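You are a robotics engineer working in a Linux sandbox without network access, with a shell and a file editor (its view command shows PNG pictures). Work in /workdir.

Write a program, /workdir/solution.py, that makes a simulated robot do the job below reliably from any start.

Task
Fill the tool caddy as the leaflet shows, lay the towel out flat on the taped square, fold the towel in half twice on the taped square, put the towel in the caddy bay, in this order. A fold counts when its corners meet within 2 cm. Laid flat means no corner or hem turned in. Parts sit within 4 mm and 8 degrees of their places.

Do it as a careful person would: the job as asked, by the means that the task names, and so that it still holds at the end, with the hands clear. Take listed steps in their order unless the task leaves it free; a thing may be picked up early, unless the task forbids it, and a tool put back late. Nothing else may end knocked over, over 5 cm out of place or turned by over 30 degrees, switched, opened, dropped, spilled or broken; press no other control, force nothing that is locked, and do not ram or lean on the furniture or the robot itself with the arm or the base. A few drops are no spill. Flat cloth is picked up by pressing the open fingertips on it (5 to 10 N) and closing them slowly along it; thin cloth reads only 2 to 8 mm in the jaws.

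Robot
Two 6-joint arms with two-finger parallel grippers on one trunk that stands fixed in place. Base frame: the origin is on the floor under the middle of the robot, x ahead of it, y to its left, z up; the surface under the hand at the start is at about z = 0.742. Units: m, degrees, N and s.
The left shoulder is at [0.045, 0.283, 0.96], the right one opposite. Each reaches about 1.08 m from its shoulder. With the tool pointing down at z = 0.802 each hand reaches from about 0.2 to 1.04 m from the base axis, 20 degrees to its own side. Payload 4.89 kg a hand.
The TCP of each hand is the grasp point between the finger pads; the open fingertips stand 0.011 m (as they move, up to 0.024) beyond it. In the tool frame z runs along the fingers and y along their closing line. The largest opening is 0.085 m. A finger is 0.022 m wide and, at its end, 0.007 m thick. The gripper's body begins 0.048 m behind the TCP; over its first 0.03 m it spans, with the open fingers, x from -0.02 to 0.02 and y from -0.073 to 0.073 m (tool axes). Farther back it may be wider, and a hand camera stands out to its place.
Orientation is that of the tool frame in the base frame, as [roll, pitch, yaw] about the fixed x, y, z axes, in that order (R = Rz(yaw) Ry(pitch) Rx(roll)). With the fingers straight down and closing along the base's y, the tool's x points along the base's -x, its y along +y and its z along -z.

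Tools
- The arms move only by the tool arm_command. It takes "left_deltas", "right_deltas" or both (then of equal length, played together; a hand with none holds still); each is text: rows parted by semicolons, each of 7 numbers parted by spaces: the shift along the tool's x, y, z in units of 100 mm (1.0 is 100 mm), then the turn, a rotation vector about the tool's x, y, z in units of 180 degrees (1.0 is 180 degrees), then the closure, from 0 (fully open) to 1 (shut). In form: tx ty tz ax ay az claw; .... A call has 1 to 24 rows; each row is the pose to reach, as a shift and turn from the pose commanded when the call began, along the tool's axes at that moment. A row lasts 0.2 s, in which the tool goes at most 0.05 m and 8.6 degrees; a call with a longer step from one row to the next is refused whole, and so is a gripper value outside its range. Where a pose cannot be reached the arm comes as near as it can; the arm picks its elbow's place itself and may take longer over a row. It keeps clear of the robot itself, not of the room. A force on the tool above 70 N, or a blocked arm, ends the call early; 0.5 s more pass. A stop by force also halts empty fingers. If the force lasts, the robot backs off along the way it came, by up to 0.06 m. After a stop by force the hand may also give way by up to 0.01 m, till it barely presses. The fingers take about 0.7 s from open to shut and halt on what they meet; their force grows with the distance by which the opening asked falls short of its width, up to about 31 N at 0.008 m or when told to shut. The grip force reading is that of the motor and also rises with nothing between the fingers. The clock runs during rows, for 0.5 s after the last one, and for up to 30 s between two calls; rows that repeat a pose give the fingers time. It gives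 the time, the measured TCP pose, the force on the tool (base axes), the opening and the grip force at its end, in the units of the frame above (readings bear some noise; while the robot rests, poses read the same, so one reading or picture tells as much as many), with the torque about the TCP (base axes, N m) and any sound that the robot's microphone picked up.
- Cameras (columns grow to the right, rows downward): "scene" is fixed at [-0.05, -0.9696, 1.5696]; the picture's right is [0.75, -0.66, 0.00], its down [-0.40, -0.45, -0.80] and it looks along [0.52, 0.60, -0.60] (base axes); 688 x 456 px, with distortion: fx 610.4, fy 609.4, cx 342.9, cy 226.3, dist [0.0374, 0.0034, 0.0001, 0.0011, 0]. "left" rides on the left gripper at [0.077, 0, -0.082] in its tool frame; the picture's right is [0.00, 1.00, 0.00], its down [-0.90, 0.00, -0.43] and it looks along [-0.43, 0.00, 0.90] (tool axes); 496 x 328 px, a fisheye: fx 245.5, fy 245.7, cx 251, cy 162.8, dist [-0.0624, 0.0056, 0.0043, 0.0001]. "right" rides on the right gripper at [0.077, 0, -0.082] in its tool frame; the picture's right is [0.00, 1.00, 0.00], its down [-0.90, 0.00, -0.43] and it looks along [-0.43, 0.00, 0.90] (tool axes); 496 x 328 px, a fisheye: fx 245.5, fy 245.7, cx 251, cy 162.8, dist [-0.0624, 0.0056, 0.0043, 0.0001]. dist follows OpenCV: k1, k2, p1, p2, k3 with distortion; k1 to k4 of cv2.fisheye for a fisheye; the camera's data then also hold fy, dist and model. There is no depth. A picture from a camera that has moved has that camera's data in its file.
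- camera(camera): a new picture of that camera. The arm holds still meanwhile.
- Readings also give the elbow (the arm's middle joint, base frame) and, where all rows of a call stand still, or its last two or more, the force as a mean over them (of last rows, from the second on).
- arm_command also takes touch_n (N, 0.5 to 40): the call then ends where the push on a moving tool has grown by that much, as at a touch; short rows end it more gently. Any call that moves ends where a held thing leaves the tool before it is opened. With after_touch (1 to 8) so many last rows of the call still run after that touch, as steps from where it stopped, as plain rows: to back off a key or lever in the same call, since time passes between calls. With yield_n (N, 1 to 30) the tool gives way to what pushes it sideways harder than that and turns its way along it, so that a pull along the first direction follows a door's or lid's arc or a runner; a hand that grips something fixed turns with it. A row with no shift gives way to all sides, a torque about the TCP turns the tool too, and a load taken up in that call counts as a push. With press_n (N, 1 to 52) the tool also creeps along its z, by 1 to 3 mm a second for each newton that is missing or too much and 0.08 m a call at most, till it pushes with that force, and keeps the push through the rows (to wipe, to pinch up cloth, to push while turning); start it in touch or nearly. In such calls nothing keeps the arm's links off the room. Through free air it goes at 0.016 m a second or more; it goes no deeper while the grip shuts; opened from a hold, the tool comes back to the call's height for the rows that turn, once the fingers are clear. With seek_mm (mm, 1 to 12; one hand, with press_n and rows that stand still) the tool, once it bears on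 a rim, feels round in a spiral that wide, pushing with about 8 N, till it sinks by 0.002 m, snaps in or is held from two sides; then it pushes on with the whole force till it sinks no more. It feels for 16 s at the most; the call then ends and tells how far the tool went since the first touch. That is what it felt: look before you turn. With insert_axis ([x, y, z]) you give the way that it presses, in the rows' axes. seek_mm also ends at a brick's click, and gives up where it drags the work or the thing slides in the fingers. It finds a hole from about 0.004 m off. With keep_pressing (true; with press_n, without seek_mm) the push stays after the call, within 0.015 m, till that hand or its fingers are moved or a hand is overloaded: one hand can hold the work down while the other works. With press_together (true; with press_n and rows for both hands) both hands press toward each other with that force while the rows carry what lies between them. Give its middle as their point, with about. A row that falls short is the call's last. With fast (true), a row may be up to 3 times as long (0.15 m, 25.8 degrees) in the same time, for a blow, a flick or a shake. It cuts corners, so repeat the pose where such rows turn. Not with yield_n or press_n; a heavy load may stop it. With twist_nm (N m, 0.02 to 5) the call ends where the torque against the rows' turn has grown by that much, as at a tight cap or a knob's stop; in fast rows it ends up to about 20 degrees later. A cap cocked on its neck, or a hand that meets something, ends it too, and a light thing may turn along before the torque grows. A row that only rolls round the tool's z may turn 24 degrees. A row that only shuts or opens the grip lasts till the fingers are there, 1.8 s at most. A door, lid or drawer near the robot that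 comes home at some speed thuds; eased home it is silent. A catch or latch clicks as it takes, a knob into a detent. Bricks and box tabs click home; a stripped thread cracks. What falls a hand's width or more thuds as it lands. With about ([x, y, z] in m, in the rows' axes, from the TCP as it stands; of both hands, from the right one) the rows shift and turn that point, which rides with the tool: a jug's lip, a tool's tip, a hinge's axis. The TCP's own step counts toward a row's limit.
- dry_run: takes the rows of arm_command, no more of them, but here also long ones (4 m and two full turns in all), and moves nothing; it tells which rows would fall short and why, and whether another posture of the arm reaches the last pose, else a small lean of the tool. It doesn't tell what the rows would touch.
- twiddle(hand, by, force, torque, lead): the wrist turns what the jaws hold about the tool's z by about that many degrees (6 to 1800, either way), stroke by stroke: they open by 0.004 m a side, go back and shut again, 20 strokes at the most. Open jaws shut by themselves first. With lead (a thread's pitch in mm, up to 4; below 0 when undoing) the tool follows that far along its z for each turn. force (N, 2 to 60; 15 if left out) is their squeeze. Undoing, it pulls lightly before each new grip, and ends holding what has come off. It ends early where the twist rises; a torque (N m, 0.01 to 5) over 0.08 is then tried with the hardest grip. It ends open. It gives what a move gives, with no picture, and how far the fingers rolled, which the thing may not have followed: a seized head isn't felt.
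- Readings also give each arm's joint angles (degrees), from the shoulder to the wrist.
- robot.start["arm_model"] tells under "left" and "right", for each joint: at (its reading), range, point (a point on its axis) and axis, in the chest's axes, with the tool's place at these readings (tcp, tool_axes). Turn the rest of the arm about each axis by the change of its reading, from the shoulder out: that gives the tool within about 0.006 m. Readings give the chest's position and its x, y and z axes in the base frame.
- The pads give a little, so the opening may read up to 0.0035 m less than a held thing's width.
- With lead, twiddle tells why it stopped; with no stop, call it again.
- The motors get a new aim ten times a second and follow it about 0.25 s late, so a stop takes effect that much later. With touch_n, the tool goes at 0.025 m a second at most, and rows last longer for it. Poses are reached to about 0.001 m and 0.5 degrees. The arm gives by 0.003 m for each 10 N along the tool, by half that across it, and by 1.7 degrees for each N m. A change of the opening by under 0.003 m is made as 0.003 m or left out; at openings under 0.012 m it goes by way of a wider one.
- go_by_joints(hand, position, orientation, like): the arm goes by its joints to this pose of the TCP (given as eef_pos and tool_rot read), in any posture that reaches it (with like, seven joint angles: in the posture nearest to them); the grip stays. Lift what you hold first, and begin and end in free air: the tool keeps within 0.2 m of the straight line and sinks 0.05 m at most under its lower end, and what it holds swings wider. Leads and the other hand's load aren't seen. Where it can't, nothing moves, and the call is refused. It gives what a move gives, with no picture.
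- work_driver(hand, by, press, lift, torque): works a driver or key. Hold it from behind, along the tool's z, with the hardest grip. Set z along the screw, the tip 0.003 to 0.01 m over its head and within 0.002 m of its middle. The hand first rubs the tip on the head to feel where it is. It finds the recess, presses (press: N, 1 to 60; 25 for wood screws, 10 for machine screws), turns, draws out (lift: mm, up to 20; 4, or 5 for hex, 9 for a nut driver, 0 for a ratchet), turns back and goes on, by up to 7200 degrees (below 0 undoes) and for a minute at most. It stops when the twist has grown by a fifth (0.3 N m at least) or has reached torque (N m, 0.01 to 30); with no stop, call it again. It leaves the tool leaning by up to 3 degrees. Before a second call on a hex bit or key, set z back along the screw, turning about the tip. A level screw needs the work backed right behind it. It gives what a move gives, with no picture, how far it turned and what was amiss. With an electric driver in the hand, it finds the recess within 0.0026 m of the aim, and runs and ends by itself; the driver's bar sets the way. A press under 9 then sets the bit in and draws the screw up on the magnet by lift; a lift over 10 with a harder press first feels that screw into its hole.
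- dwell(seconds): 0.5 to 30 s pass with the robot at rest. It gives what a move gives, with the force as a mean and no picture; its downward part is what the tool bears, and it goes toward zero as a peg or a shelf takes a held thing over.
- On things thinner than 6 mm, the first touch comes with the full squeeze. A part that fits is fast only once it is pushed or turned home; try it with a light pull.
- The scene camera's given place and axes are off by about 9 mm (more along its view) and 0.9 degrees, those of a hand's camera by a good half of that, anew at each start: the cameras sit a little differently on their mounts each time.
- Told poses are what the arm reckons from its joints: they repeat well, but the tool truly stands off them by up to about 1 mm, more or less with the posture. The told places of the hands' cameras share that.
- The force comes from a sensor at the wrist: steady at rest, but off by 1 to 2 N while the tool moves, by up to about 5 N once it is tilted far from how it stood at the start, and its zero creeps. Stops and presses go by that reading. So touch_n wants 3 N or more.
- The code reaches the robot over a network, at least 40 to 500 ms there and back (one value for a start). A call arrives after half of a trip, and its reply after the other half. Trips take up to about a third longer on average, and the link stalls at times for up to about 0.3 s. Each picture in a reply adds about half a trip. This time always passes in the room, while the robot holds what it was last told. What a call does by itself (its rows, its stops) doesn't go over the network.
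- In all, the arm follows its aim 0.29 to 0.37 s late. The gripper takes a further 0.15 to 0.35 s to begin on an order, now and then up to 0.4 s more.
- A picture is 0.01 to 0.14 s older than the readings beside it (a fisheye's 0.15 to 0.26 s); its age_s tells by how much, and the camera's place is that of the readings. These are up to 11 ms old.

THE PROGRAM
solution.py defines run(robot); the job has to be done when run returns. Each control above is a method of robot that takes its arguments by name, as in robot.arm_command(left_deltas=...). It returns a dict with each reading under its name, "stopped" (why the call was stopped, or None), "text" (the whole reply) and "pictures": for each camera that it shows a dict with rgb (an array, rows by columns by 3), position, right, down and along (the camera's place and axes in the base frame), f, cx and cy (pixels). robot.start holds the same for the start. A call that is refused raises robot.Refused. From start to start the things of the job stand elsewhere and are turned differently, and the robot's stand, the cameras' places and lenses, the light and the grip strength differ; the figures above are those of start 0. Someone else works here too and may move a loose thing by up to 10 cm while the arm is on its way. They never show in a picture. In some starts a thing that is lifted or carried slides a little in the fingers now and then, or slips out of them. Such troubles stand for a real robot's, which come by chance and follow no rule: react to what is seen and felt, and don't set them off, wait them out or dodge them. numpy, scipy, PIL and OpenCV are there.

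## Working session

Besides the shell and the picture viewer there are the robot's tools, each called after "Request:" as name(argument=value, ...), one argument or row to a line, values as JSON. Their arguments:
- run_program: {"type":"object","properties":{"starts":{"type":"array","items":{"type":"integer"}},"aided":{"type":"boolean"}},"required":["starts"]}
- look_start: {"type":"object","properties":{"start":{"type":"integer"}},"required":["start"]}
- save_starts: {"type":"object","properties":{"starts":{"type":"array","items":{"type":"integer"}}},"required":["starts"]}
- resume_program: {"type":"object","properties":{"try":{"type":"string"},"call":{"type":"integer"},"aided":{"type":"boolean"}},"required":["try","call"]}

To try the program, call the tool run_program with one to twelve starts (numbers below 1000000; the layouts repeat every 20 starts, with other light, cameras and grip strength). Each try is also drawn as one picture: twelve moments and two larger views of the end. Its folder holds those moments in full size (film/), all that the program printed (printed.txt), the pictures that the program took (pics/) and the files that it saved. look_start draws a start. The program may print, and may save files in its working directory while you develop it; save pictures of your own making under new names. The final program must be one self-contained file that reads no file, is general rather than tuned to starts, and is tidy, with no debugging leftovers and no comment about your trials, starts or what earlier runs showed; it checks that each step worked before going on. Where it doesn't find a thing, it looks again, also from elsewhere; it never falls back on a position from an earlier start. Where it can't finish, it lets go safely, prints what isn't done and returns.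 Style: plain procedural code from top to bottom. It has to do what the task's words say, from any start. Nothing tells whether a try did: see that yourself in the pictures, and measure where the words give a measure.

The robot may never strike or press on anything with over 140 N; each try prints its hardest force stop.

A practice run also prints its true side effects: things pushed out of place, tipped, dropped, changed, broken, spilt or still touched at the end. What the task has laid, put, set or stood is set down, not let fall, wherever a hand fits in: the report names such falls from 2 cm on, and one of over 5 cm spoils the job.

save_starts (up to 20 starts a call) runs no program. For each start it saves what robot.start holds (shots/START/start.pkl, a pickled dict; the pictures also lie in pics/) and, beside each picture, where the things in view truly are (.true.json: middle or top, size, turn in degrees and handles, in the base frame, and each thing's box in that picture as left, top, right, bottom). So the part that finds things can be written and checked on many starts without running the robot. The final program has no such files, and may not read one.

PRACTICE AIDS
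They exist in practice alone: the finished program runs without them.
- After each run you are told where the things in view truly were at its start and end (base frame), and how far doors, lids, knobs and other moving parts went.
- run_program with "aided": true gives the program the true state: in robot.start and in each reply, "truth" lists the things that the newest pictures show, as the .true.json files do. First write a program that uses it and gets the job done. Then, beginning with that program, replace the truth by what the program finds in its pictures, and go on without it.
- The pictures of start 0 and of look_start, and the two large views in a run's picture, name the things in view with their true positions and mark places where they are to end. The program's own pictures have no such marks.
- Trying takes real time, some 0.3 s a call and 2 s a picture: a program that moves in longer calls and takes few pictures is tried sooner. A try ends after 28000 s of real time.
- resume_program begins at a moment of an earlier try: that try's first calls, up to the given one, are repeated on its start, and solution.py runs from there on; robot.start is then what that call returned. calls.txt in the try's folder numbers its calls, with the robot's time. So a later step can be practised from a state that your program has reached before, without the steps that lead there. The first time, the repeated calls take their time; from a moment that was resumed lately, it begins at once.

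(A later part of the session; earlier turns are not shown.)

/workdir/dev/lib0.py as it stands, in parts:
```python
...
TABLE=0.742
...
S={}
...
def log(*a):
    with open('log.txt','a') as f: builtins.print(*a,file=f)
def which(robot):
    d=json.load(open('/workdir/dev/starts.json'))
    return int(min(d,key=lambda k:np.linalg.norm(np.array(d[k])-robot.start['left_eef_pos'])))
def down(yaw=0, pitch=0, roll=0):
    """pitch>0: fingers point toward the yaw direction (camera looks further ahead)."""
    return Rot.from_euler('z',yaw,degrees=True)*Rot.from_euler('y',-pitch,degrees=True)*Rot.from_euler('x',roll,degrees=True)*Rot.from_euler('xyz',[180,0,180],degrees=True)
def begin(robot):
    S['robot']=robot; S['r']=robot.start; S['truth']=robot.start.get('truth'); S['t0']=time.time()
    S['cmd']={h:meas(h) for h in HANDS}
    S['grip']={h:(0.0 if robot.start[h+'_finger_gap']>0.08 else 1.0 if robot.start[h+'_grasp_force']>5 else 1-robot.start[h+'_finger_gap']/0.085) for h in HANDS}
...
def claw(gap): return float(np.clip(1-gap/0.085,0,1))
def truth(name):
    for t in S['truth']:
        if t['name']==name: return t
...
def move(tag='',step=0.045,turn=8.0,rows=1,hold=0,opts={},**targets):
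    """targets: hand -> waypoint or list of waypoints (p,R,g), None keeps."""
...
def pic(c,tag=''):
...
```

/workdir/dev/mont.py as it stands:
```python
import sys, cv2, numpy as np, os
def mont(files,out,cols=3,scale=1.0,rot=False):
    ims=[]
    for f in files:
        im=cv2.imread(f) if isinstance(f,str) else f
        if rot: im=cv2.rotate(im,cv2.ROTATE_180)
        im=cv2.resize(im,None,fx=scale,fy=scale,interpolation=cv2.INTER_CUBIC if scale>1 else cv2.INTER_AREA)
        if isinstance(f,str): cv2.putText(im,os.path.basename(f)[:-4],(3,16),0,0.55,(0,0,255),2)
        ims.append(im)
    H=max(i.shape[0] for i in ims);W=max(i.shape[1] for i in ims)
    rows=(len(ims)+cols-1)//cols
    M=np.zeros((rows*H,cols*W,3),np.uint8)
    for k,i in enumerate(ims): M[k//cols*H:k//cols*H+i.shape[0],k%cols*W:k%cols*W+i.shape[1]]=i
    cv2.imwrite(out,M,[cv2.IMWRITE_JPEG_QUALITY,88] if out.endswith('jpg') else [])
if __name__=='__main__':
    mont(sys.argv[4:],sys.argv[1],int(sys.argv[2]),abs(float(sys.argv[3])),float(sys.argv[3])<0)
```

Request:
run_program(
  starts=[0,1,2,3,4,5,6,7,8,9,10,11],
  aided=true,
)

```text
start 0: the program ran to its end; ended at 26 s after 22 calls; force stops 0; side effects: none; picture: runs/004_start0/film.png
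truly, at the start (base frame, m): tool caddy middle [0.571, -0.225, 0.756], turned -93.0 degrees; agate mortar middle [0.483, -0.424, 0.761], turned -94.0 degrees; brass sieve middle [0.556, -0.428, 0.76], turned -94.0 degrees; agate pestle middle [0.613, -0.432, 0.783], turned -94.0 degrees; powder brush middle [0.664, -0.436, 0.797], turned -94.0 degrees; micro spatula middle [0.715, -0.439, 0.802], turned -94.0 degrees; towel middle [0.616, 0.095, 0.76], its own corners [[0.59, 0.02, 0.743], [0.549, 0.111, 0.743], [0.603, 0.226, 0.743], [0.725, 0.074, 0.743]], 30% lying open; taped square top [0.65, 0.16, 0.742], turned -90.0 degrees; caddy bay top [0.534, -0.223, 0.746], turned -93.0 degrees; grinding kit leaflet middle [0.891, -0.361, 0.875], turned -95.0 degrees; white drying tray middle [0.595, -0.431, 0.754], turned -94.0 degrees
truly, at the end (base frame, m): tool caddy middle [0.571, -0.225, 0.756], turned -93.0 degrees; agate mortar middle [0.483, -0.424, 0.761], turned -94.0 degrees; brass sieve middle [0.556, -0.428, 0.76], turned -94.0 degrees; agate pestle middle [0.613, -0.432, 0.783], turned -94.0 degrees; powder brush middle [0.664, -0.436, 0.797], turned -94.0 degrees; micro spatula middle [0.715, -0.439, 0.802], turned -94.0 degrees; towel middle [0.616, 0.121, 0.755], its own corners [[0.596, 0.027, 0.743], [0.549, 0.117, 0.743], [0.528, 0.234, 0.743], [0.791, 0.155, 0.744]], 41% lying open; taped square top [0.65, 0.16, 0.742], turned -90.0 degrees; caddy bay top [0.534, -0.223, 0.746], turned -93.0 degrees; grinding kit leaflet middle [0.891, -0.361, 0.875], turned -95.0 degrees; white drying tray middle [0.595, -0.431, 0.754], turned -94.0 degrees
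(0.05, 7, 1, 0.04, 0) gap 0.0019 0.0019 30.5 t 2.8 real 13 [0.575, 0.21, 0.756] 0.805
(0.05, 7, 1, 0.04, 0) gap 0.0016 0.0011 2.8 t 5.8 real 28 [0.533, 0.223, 0.743] 0.796

start 1: the program ran to its end; ended at 34 s after 22 calls; force stops 0; side effects: none; picture: runs/004_start1/film.png
truly, at the start (base frame, m): tool caddy middle [0.624, -0.077, 0.756], turned -93.0 degrees; agate mortar middle [0.478, -0.285, 0.761], turned -90.0 degrees; brass sieve middle [0.551, -0.286, 0.76], turned -90.0 degrees; agate pestle middle [0.609, -0.286, 0.783], turned -90.0 degrees; powder brush middle [0.66, -0.286, 0.797], turned -90.0 degrees; micro spatula middle [0.711, -0.286, 0.802], turned -90.0 degrees; towel middle [0.535, 0.241, 0.759], its own corners [[0.491, 0.153, 0.743], [0.51, 0.292, 0.751], [0.501, 0.405, 0.743], [0.678, 0.206, 0.743]], 36% lying open; taped square top [0.65, 0.31, 0.742], turned -90.0 degrees; caddy bay top [0.588, -0.075, 0.746], turned -93.0 degrees; white drying tray middle [0.591, -0.286, 0.754], turned -90.0 degrees; grinding kit leaflet middle [0.919, -0.189, 0.875], turned -88.0 degrees
truly, at the end (base frame, m): tool caddy middle [0.624, -0.077, 0.756], turned -93.0 degrees; agate mortar middle [0.478, -0.285, 0.761], turned -90.0 degrees; brass sieve middle [0.551, -0.286, 0.76], turned -90.0 degrees; agate pestle middle [0.609, -0.286, 0.783], turned -90.0 degrees; powder brush middle [0.66, -0.286, 0.797], turned -90.0 degrees; micro spatula middle [0.711, -0.286, 0.802], turned -90.0 degrees; towel middle [0.521, 0.295, 0.754], its own corners [[0.498, 0.164, 0.743], [0.439, 0.305, 0.748], [0.463, 0.474, 0.743], [0.703, 0.336, 0.743]], 50% lying open; taped square top [0.65, 0.31, 0.742], turned -90.0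 degrees; caddy bay top [0.588, -0.075, 0.746], turned -93.0 degrees; white drying tray middle [0.591, -0.286, 0.754], turned -90.0 degrees; grinding kit leaflet middle [0.919, -0.189, 0.875], turned -88.0 degrees
(0.05, 7, 4, 0.04, 0) gap 0.0024 0.0024 23.3 t 4.5 real 17 [0.502, 0.399, 0.775] 0.805
(0.05, 7, 4, 0.04, 0) gap 0.0084 0.0081 19.4 t 3.9 real 15 [0.477, 0.438, 0.768] 0.814

start 2: the program ran to its end; ended at 32 s after 22 calls; force stops 0; side effects: none; picture: runs/004_start2/film.png
truly, at the start (base frame, m): tool caddy middle [0.447, -0.068, 0.756], turned -161.0 degrees; agate mortar middle [0.327, -0.325, 0.761], turned -90.0 degrees; brass sieve middle [0.4, -0.325, 0.76], turned -90.0 degrees; agate pestle middle [0.458, -0.325, 0.783], turned -90.0 degrees; powder brush middle [0.509, -0.325, 0.797], turned -90.0 degrees; micro spatula middle [0.56, -0.325, 0.802], turned -90.0 degrees; towel middle [0.399, 0.183, 0.759], its own corners [[0.331, 0.112, 0.743], [0.33, 0.198, 0.762], [0.422, 0.341, 0.743], [0.489, 0.111, 0.764]], 33% lying open; taped square top [0.5, 0.26, 0.742], turned -90.0 degrees; caddy bay top [0.435, -0.034, 0.746], turned -161.0 degrees; grinding kit leaflet middle [0.755, -0.2, 0.875], turned -98.0 degrees; white drying tray middle [0.44, -0.325, 0.754], turned -90.0 degrees
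truly, at the end (base frame, m): tool caddy middle [0.447, -0.068, 0.756], turned -161.0 degrees; agate mortar middle [0.327, -0.325, 0.761], turned -90.0 degrees; brass sieve middle [0.4, -0.325, 0.76], turned -90.0 degrees; agate pestle middle [0.458, -0.325, 0.783], turned -90.0 degrees; powder brush middle [0.509, -0.325, 0.797], turned -90.0 degrees; micro spatula middle [0.56, -0.325, 0.802], turned -90.0 degrees; towel middle [0.408, 0.246, 0.756], its own corners [[0.365, 0.115, 0.743], [0.309, 0.205, 0.757], [0.391, 0.377, 0.743], [0.532, 0.199, 0.744]], 39% lying open; taped square top [0.5, 0.26, 0.742], turned -90.0 degrees; caddy bay top [0.435, -0.034, 0.746], turned -161.0 degrees; grinding kit leaflet middle [0.755, -0.2, 0.875], turned -98.0 degrees; white drying tray middle [0.44, -0.325, 0.754], turned -90.0 degrees
(0.065, 7, 1, 0.048, 0) gap 0.0035 0.0035 15.9 t 6.1 real 33 [0.413, 0.334, 0.77] 0.813
(0.065, 7, 1, 0.048, 0) gap 0.0029 0.0029 4.4 t 6.0 real 29 [0.408, 0.366, 0.781] 0.82

start 3: the program ran to its end; ended at 38 s after 22 calls; force stops 0; side effects: none; picture: runs/004_start3/film.png
truly, at the start (base frame, m): tool caddy middle [0.522, -0.098, 0.756], turned 178.0 degrees; agate mortar middle [0.377, -0.325, 0.761], turned -90.0 degrees; brass sieve middle [0.45, -0.325, 0.76], turned -90.0 degrees; agate pestle middle [0.508, -0.325, 0.783], turned -90.0 degrees; powder brush middle [0.559, -0.325, 0.797], turned -90.0 degrees; micro spatula middle [0.61, -0.325, 0.802], turned -90.0 degrees; towel middle [0.438, 0.155, 0.758], its own corners [[0.396, 0.101, 0.743], [0.373, 0.196, 0.757], [0.438, 0.306, 0.743], [0.537, 0.076, 0.743]], 32% lying open; taped square top [0.55, 0.26, 0.742], turned -90.0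 degrees; caddy bay top [0.524, -0.061, 0.746], turned 178.0 degrees; grinding kit leaflet middle [0.825, -0.132, 0.875], turned -96.0 degrees; white drying tray middle [0.49, -0.325, 0.754], turned -90.0 degrees
truly, at the end (base frame, m): tool caddy middle [0.522, -0.098, 0.756], turned 178.0 degrees; agate mortar middle [0.377, -0.325, 0.761], turned -90.0 degrees; brass sieve middle [0.45, -0.325, 0.76], turned -90.0 degrees; agate pestle middle [0.508, -0.325, 0.783], turned -90.0 degrees; powder brush middle [0.559, -0.325, 0.797], turned -90.0 degrees; micro spatula middle [0.61, -0.325, 0.802], turned -90.0 degrees; towel middle [0.435, 0.202, 0.754], its own corners [[0.411, 0.12, 0.743], [0.343, 0.194, 0.749], [0.412, 0.355, 0.743], [0.579, 0.157, 0.743]], 38% lying open; taped square top [0.55, 0.26, 0.742], turned -90.0 degrees; caddy bay top [0.524, -0.061, 0.746], turned 178.0 degrees; grinding kit leaflet middle [0.825, -0.132, 0.875], turned -96.0 degrees; white drying tray middle [0.49, -0.325, 0.754], turned -90.0 degrees
(0.065, 7, 4, 0.048, 0) gap 0.0061 0.0061 5.5 t 7.6 real 36 [0.431, 0.305, 0.773] 0.816
(0.065, 7, 4, 0.048, 0) gap 0.0051 0.0024 31.1 t 8.8 real 44 [0.42, 0.321, 0.77] 0.812

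start 4: the program ran to its end; ended at 37 s after 22 calls; force stops 0; side effects: none; picture: runs/004_start4/film.png
truly, at the start (base frame, m): tool caddy middle [0.491, -0.206, 0.756], turned -103.0 degrees; agate mortar middle [0.377, -0.425, 0.761], turned -90.0 degrees; brass sieve middle [0.45, -0.425, 0.76], turned -90.0 degrees; agate pestle middle [0.508, -0.425, 0.783], turned -90.0 degrees; powder brush middle [0.559, -0.425, 0.797], turned -90.0 degrees; micro spatula middle [0.61, -0.425, 0.802], turned -90.0 degrees; towel middle [0.442, 0.036, 0.759], its own corners [[0.397, -0.03, 0.743], [0.421, 0.099, 0.753], [0.436, 0.19, 0.743], [0.553, -0.022, 0.743]], 32% lying open; taped square top [0.55, 0.16, 0.742], turned -90.0 degrees; caddy bay top [0.455, -0.198, 0.746], turned -103.0 degrees; grinding kit leaflet middle [0.807, -0.232, 0.875], turned -91.0 degrees; white drying tray middle [0.49, -0.425, 0.754], turned -90.0 degrees
truly, at the end (base frame, m): tool caddy middle [0.491, -0.206, 0.756], turned -103.0 degrees; agate mortar middle [0.377, -0.425, 0.761], turned -90.0 degrees; brass sieve middle [0.45, -0.425, 0.76], turned -90.0 degrees; agate pestle middle [0.508, -0.425, 0.783], turned -90.0 degrees; powder brush middle [0.559, -0.425, 0.797], turned -90.0 degrees; micro spatula middle [0.61, -0.425, 0.802], turned -90.0 degrees; towel middle [0.429, 0.099, 0.753], its own corners [[0.415, 0.001, 0.743], [0.341, 0.119, 0.745], [0.393, 0.234, 0.743], [0.604, 0.086, 0.743]], 46% lying open; taped square top [0.55, 0.16, 0.742], turned -90.0 degrees; caddy bay top [0.455, -0.198, 0.746], turned -103.0 degrees; grinding kit leaflet middle [0.807, -0.232, 0.875], turned -91.0 degrees; white drying tray middle [0.49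, -0.425, 0.754], turned -90.0 degrees
(0.085, 7, 1, 0.058, 0) gap 0.0036 0.0036 42.4 t 4.4 real 19 [0.44, 0.179, 0.781] 0.823
(0.085, 7, 1, 0.058, 0) gap 0.0032 0.0032 18.3 t 6.6 real 33 [0.42, 0.187, 0.761] 0.831

start 5: the program ran to its end; ended at 34 s after 22 calls; force stops 0; side effects: none; picture: runs/004_start5/film.png
truly, at the start (base frame, m): tool caddy middle [0.594, -0.176, 0.756], turned -94.0 degrees; agate mortar middle [0.485, -0.382, 0.761], turned -92.0 degrees; brass sieve middle [0.558, -0.384, 0.76], turned -92.0 degrees; agate pestle middle [0.616, -0.386, 0.783], turned -92.0 degrees; powder brush middle [0.667, -0.387, 0.797], turned -92.0 degrees; micro spatula middle [0.718, -0.389, 0.802], turned -92.0 degrees; towel middle [0.582, 0.112, 0.759], its own corners [[0.569, 0.026, 0.743], [0.506, 0.14, 0.769], [0.523, 0.265, 0.743], [0.676, 0.093, 0.743]], 33% lying open; taped square top [0.65, 0.21, 0.742], turned -90.0 degrees; caddy bay top [0.557, -0.173, 0.746], turned -94.0 degrees; grinding kit leaflet middle [0.918, -0.289, 0.875], turned -76.0 degrees; white drying tray middle [0.598, -0.385, 0.754], turned -92.0 degrees
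truly, at the end (base frame, m): tool caddy middle [0.594, -0.176, 0.756], turned -94.0 degrees; agate mortar middle [0.485, -0.382, 0.761], turned -92.0 degrees; brass sieve middle [0.558, -0.384, 0.76], turned -92.0 degrees; agate pestle middle [0.616, -0.386, 0.783], turned -92.0 degrees; powder brush middle [0.667, -0.387, 0.797], turned -92.0 degrees; micro spatula middle [0.718, -0.389, 0.802], turned -92.0 degrees; towel middle [0.552, 0.175, 0.755], its own corners [[0.58, 0.051, 0.743], [0.445, 0.14, 0.759], [0.514, 0.296, 0.744], [0.722, 0.247, 0.743]], 48% lying open; taped square top [0.65, 0.21, 0.742], turned -90.0 degrees; caddy bay top [0.557, -0.173, 0.746], turned -94.0 degrees; grinding kit leaflet middle [0.918, -0.289, 0.875], turned -76.0 degrees; white drying tray middle [0.598, -0.385, 0.754], turned -92.0 degrees
(0.085, 7, 6, 0.058, 0) gap 0.0039 0.0028 25.6 t 8.5 real 41 [0.527, 0.248, 0.77] 0.818
(0.085, 7, 6, 0.058, 0) gap 0.0039 0.0036 25.0 t 4.1 real 19 [0.526, 0.271, 0.785] 0.821

start 6: the program ran to its end; ended at 34 s after 22 calls; force stops 0; side effects: none; picture: runs/004_start6/film.png
truly, at the start (base frame, m): tool caddy middle [0.627, -0.119, 0.756], turned -92.0 degrees; agate mortar middle [0.485, -0.328, 0.761], turned -91.0 degrees; brass sieve middle [0.558, -0.329, 0.76], turned -91.0 degrees; agate pestle middle [0.616, -0.329, 0.783], turned -91.0 degrees; powder brush middle [0.667, -0.33, 0.797], turned -91.0 degrees; micro spatula middle [0.718, -0.33, 0.802], turned -91.0 degrees; towel middle [0.572, 0.261, 0.759], its own corners [[0.525, 0.195, 0.743], [0.511, 0.3, 0.743], [0.59, 0.402, 0.743], [0.658, 0.211, 0.743]], 32% lying open; taped square top [0.65, 0.26, 0.742], turned -90.0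 degrees; caddy bay top [0.591, -0.117, 0.746], turned -92.0 degrees; white drying tray middle [0.598, -0.329, 0.754], turned -91.0 degrees; grinding kit leaflet middle [0.914, -0.254, 0.875], turned -93.0 degrees
truly, at the end (base frame, m): tool caddy middle [0.627, -0.119, 0.756], turned -92.0 degrees; agate mortar middle [0.485, -0.328, 0.761], turned -91.0 degrees; brass sieve middle [0.558, -0.329, 0.76], turned -91.0 degrees; agate pestle middle [0.616, -0.329, 0.783], turned -91.0 degrees; powder brush middle [0.667, -0.33, 0.797], turned -91.0 degrees; micro spatula middle [0.718, -0.33, 0.802], turned -91.0 degrees; towel middle [0.573, 0.315, 0.754], its own corners [[0.535, 0.196, 0.743], [0.496, 0.306, 0.743], [0.522, 0.49, 0.743], [0.749, 0.326, 0.745]], 47% lying open; taped square top [0.65, 0.26, 0.742], turned -90.0 degrees; caddy bay top [0.591, -0.117, 0.746], turned -92.0 degrees; white drying tray middle [0.598, -0.329, 0.754], turned -91.0 degrees; grinding kit leaflet middle [0.914, -0.254, 0.875], turned -93.0 degrees
(0.05, 10, 3, 0.04, 0) gap 0.0021 0.0021 15.4 t 8.0 real 31 [0.562, 0.41, 0.755] 0.8
(0.05, 10, 3, 0.04, 0) gap 0.0021 0.0021 39.8 t 3.9 real 18 [0.548, 0.458, 0.774] 0.808

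start 7: the program ran to its end; ended at 35 s after 22 calls; force stops 0; side effects: none; picture: runs/004_start7/film.png
truly, at the start (base frame, m): tool caddy middle [0.609, -0.26, 0.756], turned -100.0 degrees; agate mortar middle [0.486, -0.478, 0.761], turned -88.0 degrees; brass sieve middle [0.559, -0.475, 0.76], turned -88.0 degrees; agate pestle middle [0.617, -0.473, 0.783], turned -88.0 degrees; powder brush middle [0.668, -0.471, 0.797], turned -88.0 degrees; micro spatula middle [0.719, -0.469, 0.802], turned -88.0 degrees; towel middle [0.59, 0.035, 0.759], its own corners [[0.546, -0.03, 0.743], [0.525, 0.073, 0.756], [0.586, 0.193, 0.744], [0.682, -0.026, 0.743]], 32% lying open; taped square top [0.65, 0.11, 0.742], turned -90.0 degrees; caddy bay top [0.573, -0.253, 0.746], turned -100.0 degrees; white drying tray middle [0.599, -0.474, 0.754], turned -88.0 degrees
truly, at the end (base frame, m): tool caddy middle [0.609, -0.26, 0.756], turned -100.0 degrees; agate mortar middle [0.486, -0.478, 0.761], turned -88.0 degrees; brass sieve middle [0.559, -0.475, 0.76], turned -88.0 degrees; agate pestle middle [0.617, -0.473, 0.783], turned -88.0 degrees; powder brush middle [0.668, -0.471, 0.797], turned -88.0 degrees; micro spatula middle [0.719, -0.469, 0.802], turned -88.0 degrees; towel middle [0.595, 0.064, 0.757], its own corners [[0.552, -0.031, 0.743], [0.515, 0.074, 0.751], [0.57, 0.232, 0.744], [0.71, 0.02, 0.743]], 37% lying open; taped square top [0.65, 0.11, 0.742], turned -90.0 degrees; caddy bay top [0.573, -0.253, 0.746], turned -100.0 degrees; white drying tray middle [0.599, -0.474, 0.754], turned -88.0 degrees
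(0.05, 5, 3, 0.04, 0) gap 0.0023 0.0023 10.1 t 7.4 real 29 [0.593, 0.202, 0.788] 0.801
(0.05, 5, 3, 0.04, 0) gap 0.0067 0.0 18.0 t 7.3 real 33 [0.569, 0.237, 0.745] 0.794

start 8: the program ran to its end; ended at 31 s after 22 calls; force stops 0; side effects: none; picture: runs/004_start8/film.png
truly, at the start (base frame, m): tool caddy middle [0.516, -0.174, 0.756], turned -87.0 degrees; agate mortar middle [0.438, -0.381, 0.761], turned -89.0 degrees; brass sieve middle [0.511, -0.379, 0.76], turned -89.0 degrees; agate pestle middle [0.569, -0.378, 0.783], turned -89.0 degrees; powder brush middle [0.62, -0.377, 0.797], turned -89.0 degrees; micro spatula middle [0.671, -0.376, 0.802], turned -89.0 degrees; towel middle [0.495, 0.176, 0.76], its own corners [[0.464, 0.114, 0.743], [0.463, 0.233, 0.757], [0.476, 0.326, 0.743], [0.606, 0.122, 0.744]], 31% lying open; taped square top [0.6, 0.21, 0.742], turned -90.0 degrees; caddy bay top [0.479, -0.176, 0.746], turned -87.0 degrees; grinding kit leaflet middle [0.862, -0.204, 0.875], turned -97.0 degrees; white drying tray middle [0.551, -0.379, 0.754], turned -89.0 degrees
truly, at the end (base frame, m): tool caddy middle [0.516, -0.174, 0.756], turned -87.0 degrees; agate mortar middle [0.438, -0.381, 0.761], turned -89.0 degrees; brass sieve middle [0.511, -0.379, 0.76], turned -89.0 degrees; agate pestle middle [0.569, -0.378, 0.783], turned -89.0 degrees; powder brush middle [0.62, -0.377, 0.797], turned -89.0 degrees; micro spatula middle [0.671, -0.376, 0.802], turned -89.0 degrees; towel middle [0.487, 0.213, 0.756], its own corners [[0.465, 0.124, 0.743], [0.444, 0.245, 0.743], [0.435, 0.376, 0.755], [0.656, 0.212, 0.744]], 39% lying open; taped square top [0.6, 0.21, 0.742], turned -90.0 degrees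; caddy bay top [0.479, -0.176, 0.746], turned -87.0 degrees; grinding kit leaflet middle [0.862, -0.204, 0.875], turned -97.0 degrees; white drying tray middle [0.551, -0.379, 0.754], turned -89.0 degrees
(0.045, 7, 3, 0.035, 1) gap 0.0023 0.0023 31.2 t 3.5 real 15 [0.456, 0.342, 0.798] 0.81
(0.045, 7, 3, 0.035, 1) gap 0.0023 0.0023 31.1 t 4.0 real 16 [0.448, 0.375, 0.812] 0.812

start 9: the program ran to its end; ended at 38 s after 22 calls; force stops 0; side effects: none; picture: runs/004_start9/film.png
truly, at the start (base frame, m): tool caddy middle [0.519, -0.186, 0.756], turned -90.0 degrees; agate mortar middle [0.377, -0.375, 0.761], turned -90.0 degrees; brass sieve middle [0.45, -0.375, 0.76], turned -90.0 degrees; agate pestle middle [0.508, -0.375, 0.783], turned -90.0 degrees; powder brush middle [0.559, -0.375, 0.797], turned -90.0 degrees; micro spatula middle [0.61, -0.375, 0.802], turned -90.0 degrees; towel middle [0.508, 0.109, 0.759], its own corners [[0.457, 0.018, 0.743], [0.424, 0.132, 0.746], [0.51, 0.276, 0.743], [0.615, 0.039, 0.743]], 35% lying open; taped square top [0.55, 0.21, 0.742], turned -90.0 degrees; caddy bay top [0.482, -0.186, 0.746], turned -90.0 degrees; grinding kit leaflet middle [0.831, -0.22, 0.875], turned -77.0 degrees; white drying tray middle [0.49, -0.375, 0.754], turned -90.0 degrees
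truly, at the end (base frame, m): tool caddy middle [0.519, -0.186, 0.756], turned -90.0 degrees; agate mortar middle [0.377, -0.375, 0.761], turned -90.0 degrees; brass sieve middle [0.45, -0.375, 0.76], turned -90.0 degrees; agate pestle middle [0.508, -0.375, 0.783], turned -90.0 degrees; powder brush middle [0.559, -0.375, 0.797], turned -90.0 degrees; micro spatula middle [0.61, -0.375, 0.802], turned -90.0 degrees; towel middle [0.512, 0.152, 0.757], its own corners [[0.458, 0.015, 0.743], [0.422, 0.13, 0.743], [0.482, 0.33, 0.773], [0.648, 0.134, 0.743]], 36% lying open; taped square top [0.55, 0.21, 0.742], turned -90.0 degrees; caddy bay top [0.482, -0.186, 0.746], turned -90.0 degrees; grinding kit leaflet middle [0.831, -0.22, 0.875], turned -77.0 degrees; white drying tray middle [0.49, -0.375, 0.754], turned -90.0 degrees
(0.06, 7, 3, 0.045, 1) gap 0.0029 0.0029 7.8 t 8.0 real 31 [0.506, 0.303, 0.811] 0.815
(0.06, 7, 3, 0.045, 1) gap 0.0029 0.0029 10.2 t 7.4 real 31 [0.487, 0.327, 0.82] 0.823

start 10: the program ran to its end; ended at 28 s after 22 calls; force stops 0; side effects: none; picture: runs/004_start10/film.png
truly, at the start (base frame, m): tool caddy middle [0.629, -0.278, 0.756], turned -94.0 degrees; agate mortar middle [0.527, -0.475, 0.761], turned -90.0 degrees; brass sieve middle [0.6, -0.475, 0.76], turned -90.0 degrees; agate pestle middle [0.658, -0.475, 0.783], turned -90.0 degrees; powder brush middle [0.709, -0.475, 0.797], turned -90.0 degrees; micro spatula middle [0.76, -0.475, 0.802], turned -90.0 degrees; towel middle [0.677, 0.07, 0.758], its own corners [[0.62, 0.022, 0.743], [0.6, 0.106, 0.754], [0.714, 0.229, 0.743], [0.776, -0.017, 0.743]], 36% lying open; taped square top [0.7, 0.11, 0.742], turned -90.0 degrees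; caddy bay top [0.593, -0.275, 0.746], turned -94.0 degrees; white drying tray middle [0.64, -0.475, 0.754], turned -90.0 degrees; grinding kit leaflet middle [0.972, -0.339, 0.875], turned -87.0 degrees
truly, at the end (base frame, m): tool caddy middle [0.629, -0.278, 0.756], turned -94.0 degrees; agate mortar middle [0.527, -0.475, 0.761], turned -90.0 degrees; brass sieve middle [0.6, -0.475, 0.76], turned -90.0 degrees; agate pestle middle [0.658, -0.475, 0.783], turned -90.0 degrees; powder brush middle [0.709, -0.475, 0.797], turned -90.0 degrees; micro spatula middle [0.76, -0.475, 0.802], turned -90.0 degrees; towel middle [0.693, 0.133, 0.753], its own corners [[0.642, 0.037, 0.743], [0.587, 0.104, 0.763], [0.717, 0.322, 0.744], [0.875, 0.09, 0.744]], 53% lying open; taped square top [0.7, 0.11, 0.742], turned -90.0 degrees; caddy bay top [0.593, -0.275, 0.746], turned -94.0 degrees; white drying tray middle [0.64, -0.475, 0.754], turned -90.0 degrees; grinding kit leaflet middle [0.972, -0.339, 0.875], turned -87.0 degrees
(0.06, 7, 3, 0.015, 0) gap 0.0023 0.0023 8.4 t 7.4 real 27 [0.716, 0.244, 0.798] 0.81
(0.06, 7, 3, 0.015, 0) gap 0.0021 0.0021 24.5 t 2.9 real 13 [0.722, 0.287, 0.813] 0.816

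start 11: the program ran to its end; ended at 41 s after 22 calls; force stops 0; side effects: none; picture: runs/004_start11/film.png
truly, at the start (base frame, m): tool caddy middle [0.515, -0.129, 0.756], turned -91.0 degrees; agate mortar middle [0.427, -0.325, 0.761], turned -90.0 degrees; brass sieve middle [0.5, -0.325, 0.76], turned -90.0 degrees; agate pestle middle [0.558, -0.325, 0.783], turned -90.0 degrees; powder brush middle [0.609, -0.325, 0.797], turned -90.0 degrees; micro spatula middle [0.66, -0.325, 0.802], turned -90.0 degrees; towel middle [0.481, 0.194, 0.756], its own corners [[0.422, 0.122, 0.743], [0.408, 0.22, 0.743], [0.466, 0.35, 0.743], [0.635, 0.174, 0.744]], 37% lying open; taped square top [0.6, 0.26, 0.742], turned -90.0 degrees; caddy bay top [0.479, -0.128, 0.746], turned -91.0 degrees; white drying tray middle [0.54, -0.325, 0.754], turned -90.0 degrees; grinding kit leaflet middle [0.865, -0.227, 0.875], turned -89.0 degrees
truly, at the end (base frame, m): tool caddy middle [0.515, -0.129, 0.756], turned -91.0 degrees; agate mortar middle [0.427, -0.325, 0.761], turned -90.0 degrees; brass sieve middle [0.5, -0.325, 0.76], turned -90.0 degrees; agate pestle middle [0.558, -0.325, 0.783], turned -90.0 degrees; powder brush middle [0.609, -0.325, 0.797], turned -90.0 degrees; micro spatula middle [0.66, -0.325, 0.802], turned -90.0 degrees; towel middle [0.468, 0.273, 0.752], its own corners [[0.426, 0.123, 0.743], [0.384, 0.228, 0.743], [0.427, 0.467, 0.743], [0.656, 0.299, 0.744]], 56% lying open; taped square top [0.6, 0.26, 0.742], turned -90.0 degrees; caddy bay top [0.479, -0.128, 0.746], turned -91.0 degrees; white drying tray middle [0.54, -0.325, 0.754], turned -90.0 degrees; grinding kit leaflet middle [0.865, -0.227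, 0.875], turned -89.0 degrees
(0.085, 7, 3, 0.02, 0) gap 0.0024 0.0024 13.2 t 8.3 real 34 [0.461, 0.359, 0.791] 0.813
(0.085, 7, 3, 0.02, 0) gap 0.0027 0.0027 3.9 t 8.1 real 32 [0.445, 0.416, 0.794] 0.82
```

```bash
cd /workdir; for d in runs/004_*; do stat -c '%y %n' $d/solution.py; tail -2 $d/log.txt | head -1 | cut -c1-20; done
```

```text
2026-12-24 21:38:12.714921705 +0000 runs/004_start0/solution.py
  25.9   121 up     
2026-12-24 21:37:03.409707644 +0000 runs/004_start1/solution.py
  32.9   133 up     
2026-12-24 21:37:11.201846848 +0000 runs/004_start10/solution.py
  28.1   114 up     
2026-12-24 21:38:17.885981604 +0000 runs/004_start11/solution.py
  40.4   152 up     
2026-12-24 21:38:27.824820763 +0000 runs/004_start2/solution.py
  31.7   141 up     
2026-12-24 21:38:06.449110674 +0000 runs/004_start3/solution.py
  37.6   170 up     
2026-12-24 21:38:05.456423734 +0000 runs/004_start4/solution.py
  36.1   163 up     
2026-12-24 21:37:25.214738121 +0000 runs/004_start5/solution.py
  33.2   155 up     
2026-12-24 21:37:02.507067849 +0000 runs/004_start6/solution.py
  33.8   148 up     
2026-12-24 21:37:09.053055341 +0000 runs/004_start7/solution.py
  35.0   140 up     
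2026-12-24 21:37:15.237496894 +0000 runs/004_start8/solution.py
  30.6   130 up     
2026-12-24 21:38:17.809796149 +0000 runs/004_start9/solution.py
  37.4   151 up     
```

```bash
cd /workdir; F=""; for s in 1 8 9 10 11; do F="$F $(ls runs/004_start$s/pics/*left.png | sed -n 2,5p)"; done; python3 dev/mont.py v/a.jpg 4 0.9 $F
```

```text
(no output)
```

View /workdir/v/a.jpg

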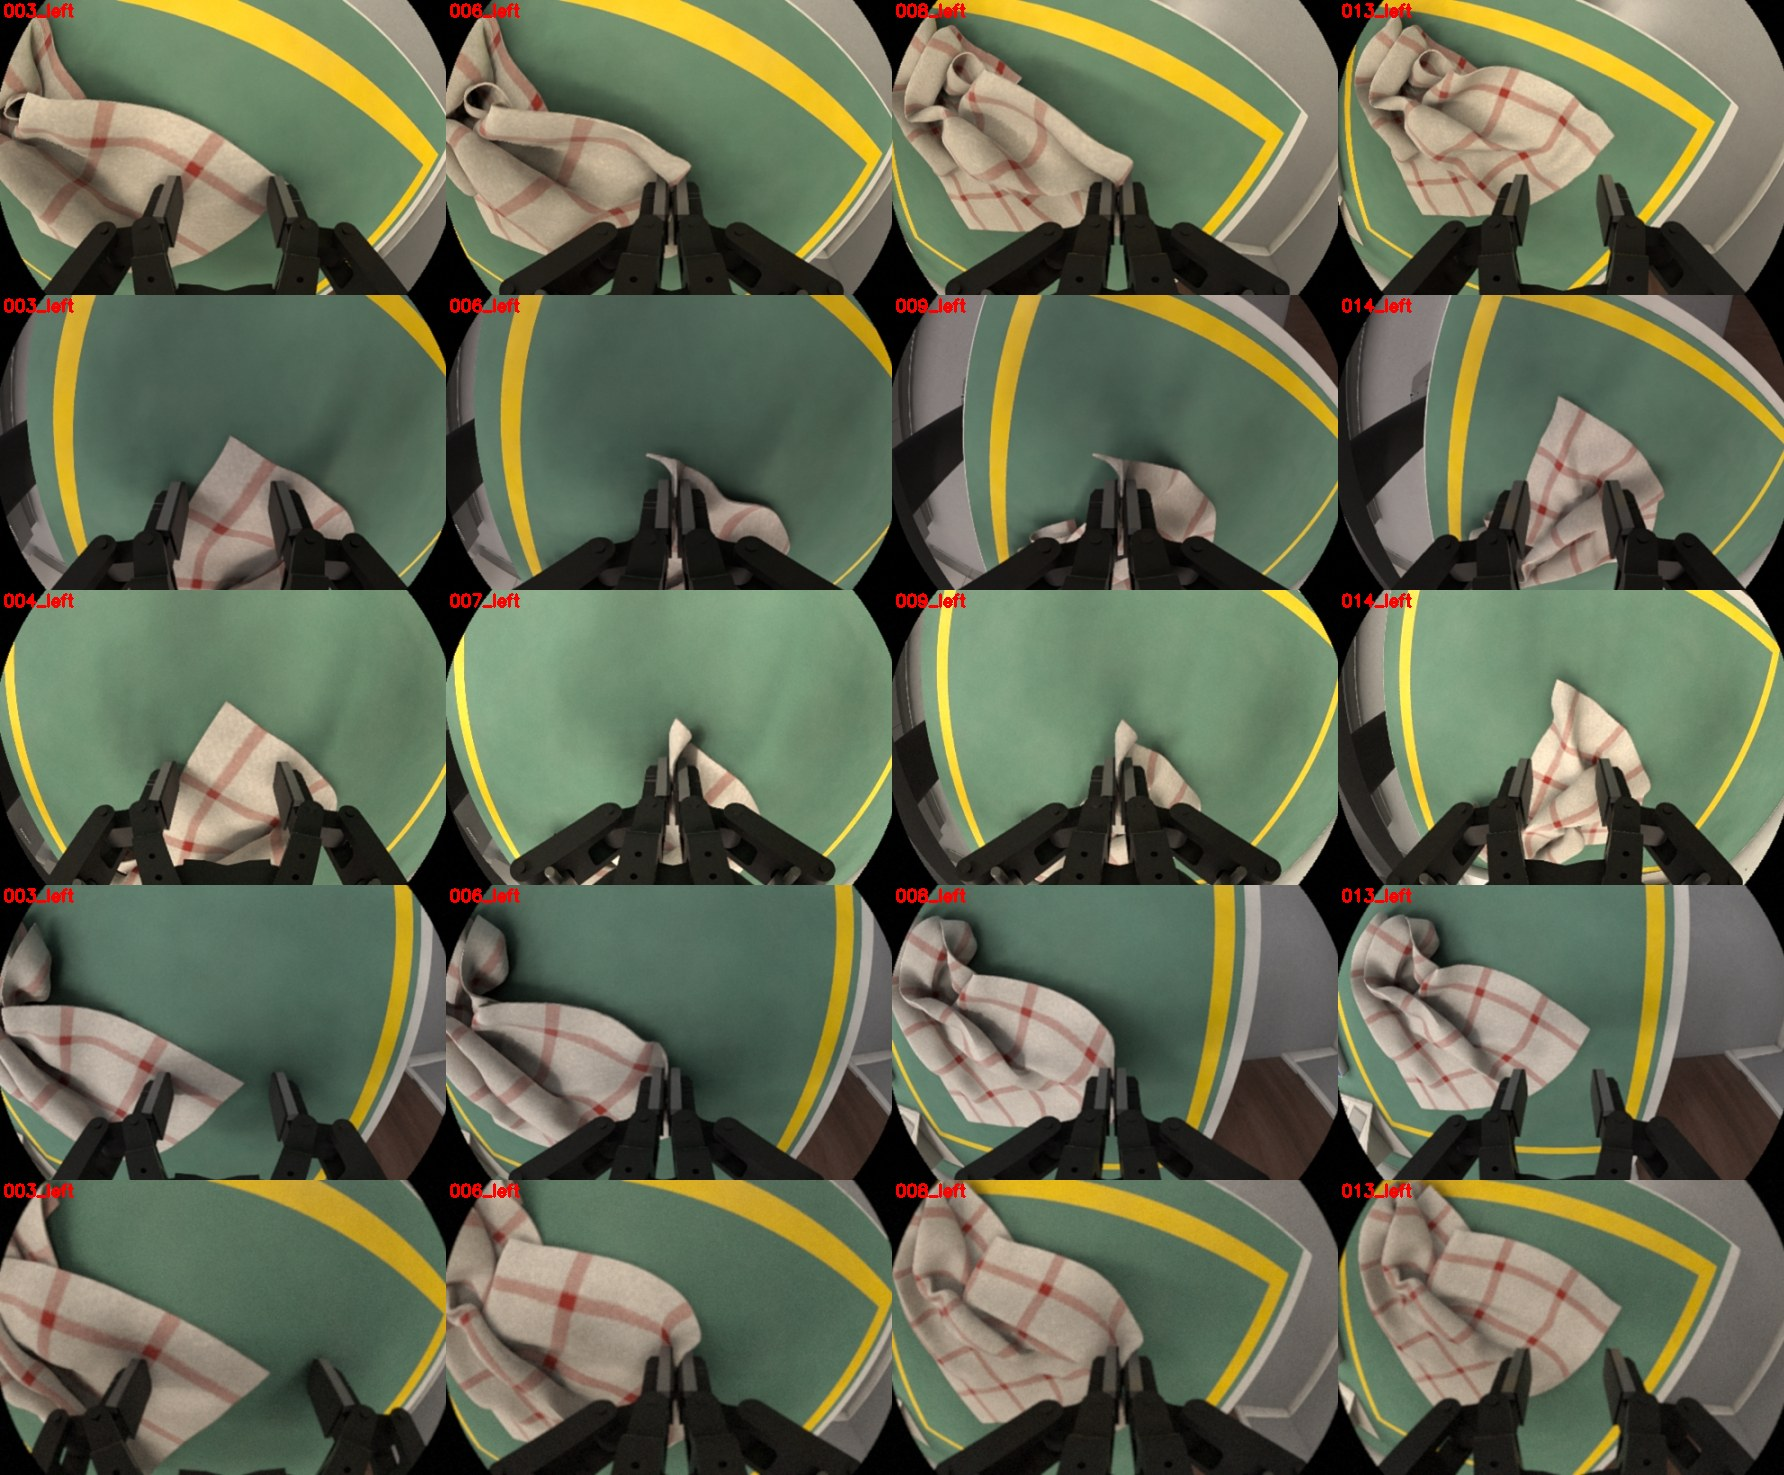

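```bash
cd /workdir; for s in 8 1 10 2 11; do grep -E "touch  |pinch  " runs/004_start$s/log.txt | cut -c1-90 | head -4; done
cat >> dev/lib0.py <<'EOF'
def unit(v): v=np.array(v,float); return v/np.linalg.norm(v)
def tipz(gap): return float(np.interp(gap,[0,0.02,0.035,0.05,0.06,0.07,0.085],[0.024,0.0238,0.023,0.0215,0.0195,0.017,0.012]))
def yaw_of(h): 
    x=S['cmd'][h][1].apply([-1,0,0]); return np.degrees(np.arctan2(x[1],x[0]))
def near_yaw(y,ref,period=180): return (y-ref+period/2)%period-period/2+ref
def pinch(T,op=0.06,F=7,rows=3,z0=TABLE):
    """T: hand -> (xy centre, R)"""
    G={h:np.array([c[0],c[1],z0+tipz(op)+0.008]) for h,(c,R) in T.items()}
    move('over',**{h:[(G[h]+0.07*Z,T[h][1],claw(op)),(G[h]+0.02*Z,),(G[h],)] for h in T})
    move('press',**{h:(None,) for h in T},rows=4,opts=dict(press_n=F))
    r=move('pinch',**{h:(None,None,1.0) for h in T},rows=rows,opts=dict(press_n=F))
    return r
def corners():
    return np.array(truth('towel')['own_corners'])
EOF
cat > solution.py <<'EOF'
import sys; sys.path.insert(0,'/workdir/dev')
from lib0 import *
def run(robot):
    begin(robot); n=which(robot)
    sq=np.array(truth('taped square')['top'])
    t=truth('towel'); C=corners(); c=np.array(t['centre'])
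    u=unit((c-C[2])*[1,1,0]); u=Rot.from_euler('z',12,degrees=True).apply(u)
    yaw=near_yaw(np.degrees(np.arctan2(u[1],u[0]))-90,0)
    move('park',right=(np.array([sq[0]-0.1,sq[1]-0.3,1.02]),))
    pinch({'left':(C[2]+u*0.015,down(yaw))})
    p=S['cmd']['left'][0]
    goal=np.array([sq[0]-0.12,sq[1]+0.17,TABLE+0.06])
    move('drag',left=[(p+0.04*Z,),(goal,)],step=0.025,hold=1)
    pic('right','dragged'); pic('left','dragged')
    C=corners(); c=np.array(truth('towel')['centre'])
    u=unit((c-C[3])*[1,1,0]); u=unit(unit((C[2]-C[3])*[1,1,0])+Rot.from_euler('z',90,degrees=True).apply(unit((C[2]-C[3])*[1,1,0])))
    move('down',left=(goal-0.03*Z,)); move('open',left=(None,None,claw(0.04))); move('up',left=(goal+0.2*Z,down(0,-15)))
    pic('left','look')
    C=corners(); e=unit((C[2]-C[3])*[1,1,0]); nrm=Rot.from_euler('z',90,degrees=True).apply(e)
    print('edge',np.linalg.norm(C[2]-C[3]),e)
    u2=unit(nrm-e); u3=unit(nrm+e)
    base=np.degrees(np.arctan2(e[1],e[0]))-90
    pinch({'left':(C[2]+u2*0.015,down(near_yaw(np.degrees(np.arctan2(u2[1],u2[0]))-90,base))),'right':(C[3]+u3*0.015,down(near_yaw(np.degrees(np.arctan2(u3[1],u3[0]))-90,base)))})
    a=S['cmd']['left'][0]; b=S['cmd']['right'][0]; w=np.linalg.norm(a-b)
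    print('gaps',S['r']['left_finger_gap'],S['r']['right_finger_gap'],w)
    Y=np.array([0,1.0,0]); X=np.array([1.0,0,0])
    m=np.array([sq[0]+0.10,sq[1]+0.03,TABLE+0.44])
    move('lift',left=[(a+0.2*Z,),(m+Y*0.1,down(45))],right=[(b+0.2*Z,),(m-Y*0.1,down(-45))],step=0.04,hold=3)
    pic('scene','hang'); pic('left','hang')
    for w in (0.21,0.22):
        r=move('stretch',left=(m+Y*w/2,),right=(m-Y*w/2,),rows=2,hold=3)
        print(w,r['left_ft_force'],r['right_ft_force'],r['left_finger_gap'],r['right_finger_gap'])
    pic('left','stretched')
    path=[m+X*0.05-Z*0.08,np.array([sq[0]+0.10,m[1],TABLE+0.3]),np.array([sq[0]-0.17,m[1],TABLE+0.04]),np.array([sq[0]-0.18,m[1],TABLE+0.03])]
    move('lay',left=[(p+Y*w/2,) for p in path],right=[(p-Y*w/2,) for p in path],step=0.03)
    pic('left','laid')
    move('open',left=(None,None,claw(0.04)),right=(None,None,claw(0.04)))
    p=path[-1]
    move('up',left=[(p+Y*w/2+0.1*Z,),(np.array([sq[0]-0.02,m[1],TABLE+0.25]),down(0,-12),0)],right=[(p-Y*w/2+0.1*Z,),(p-Y*0.35+0.25*Z,down(0))])
    pic('left','flat')
    C=corners(); print(np.linalg.norm(C-np.roll(C,-1,0),axis=1),truth('towel')['lies_open'],truth('towel')['top_z'])
EOF
```

```text
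   4.8     8 touch    l [0.4874, 0.2931, 0.7658] F[-0.5, 0.2, 2.0] gap 0.0449 g0 stopped i
   8.3    26 pinch    l [0.4879, 0.2933, 0.7678] F[-0.2, 0.9, 3.9] gap 0.0023 g30  
  19.4    74 touch    l [0.4738, 0.3204, 0.7653] F[-0.4, 0.1, 0.7] gap 0.0455 g0 stopped i
  23.4    93 pinch    l [0.4738, 0.3208, 0.7678] F[0.2, 0.7, 4.5] gap 0.0023 g31  
   4.3     9 touch    l [0.5176, 0.3686, 0.7648] F[0.3, -0.6, 1.5] gap 0.0507 g0 stopped i
   8.8    29 pinch    l [0.5176, 0.3686, 0.7676] F[-1.1, 0.2, 9.4] gap 0.0024 g24  
  21.2    79 touch    l [0.5027, 0.4028, 0.7648] F[0.4, 0.0, 1.9] gap 0.0504 g0 stopped in
  25.1    98 pinch    l [0.5028, 0.403, 0.7677] F[-4.6, -1.4, 18.1] gap 0.0084 g20  
   4.3    10 touch    l [0.714, 0.2136, 0.7618] F[0.2, 0.6, 2.7] gap 0.0609 g0 stopped in 
  11.7    39 pinch    l [0.7147, 0.2139, 0.7673] F[0.7, -2.4, 6.9] gap 0.0023 g8  
  19.9    75 touch    l [0.717, 0.2559, 0.7621] F[0.2, -0.7, 1.4] gap 0.0605 g0 stopped in
  22.8    89 pinch    l [0.7172, 0.2557, 0.7669] F[0.0, -0.8, 6.8] gap 0.0021 g25  
   4.9     7 touch    l [0.4258, 0.2931, 0.7612] F[-0.5, 0.2, 2.0] gap 0.0646 g0 stopped i
  11.0    42 pinch    l [0.4252, 0.2927, 0.768] F[-0.3, 0.7, 2.0] gap 0.0035 g16  
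  20.0    83 touch    l [0.4258, 0.3267, 0.7611] F[-1.1, 0.5, 6.1] gap 0.0646 g2 stopped i
  26.0   114 pinch    l [0.4247, 0.3268, 0.7681] F[0.2, 0.6, 1.3] gap 0.0029 g5  
   4.6     9 touch    l [0.4727, 0.3306, 0.7536] F[0.1, 0.4, 2.0] gap 0.0852 g0 stopped in
  12.9    46 pinch    l [0.4723, 0.331, 0.767] F[0.5, 0.3, 4.5] gap 0.0024 g14  
  25.1    88 touch    l [0.4548, 0.3873, 0.7541] F[0.7, 0.3, 1.6] gap 0.0852 g0 stopped in
  33.2   123 pinch    l [0.4548, 0.3873, 0.7673] F[-0.4, 0.0, 6.6] gap 0.0027 g4  
```

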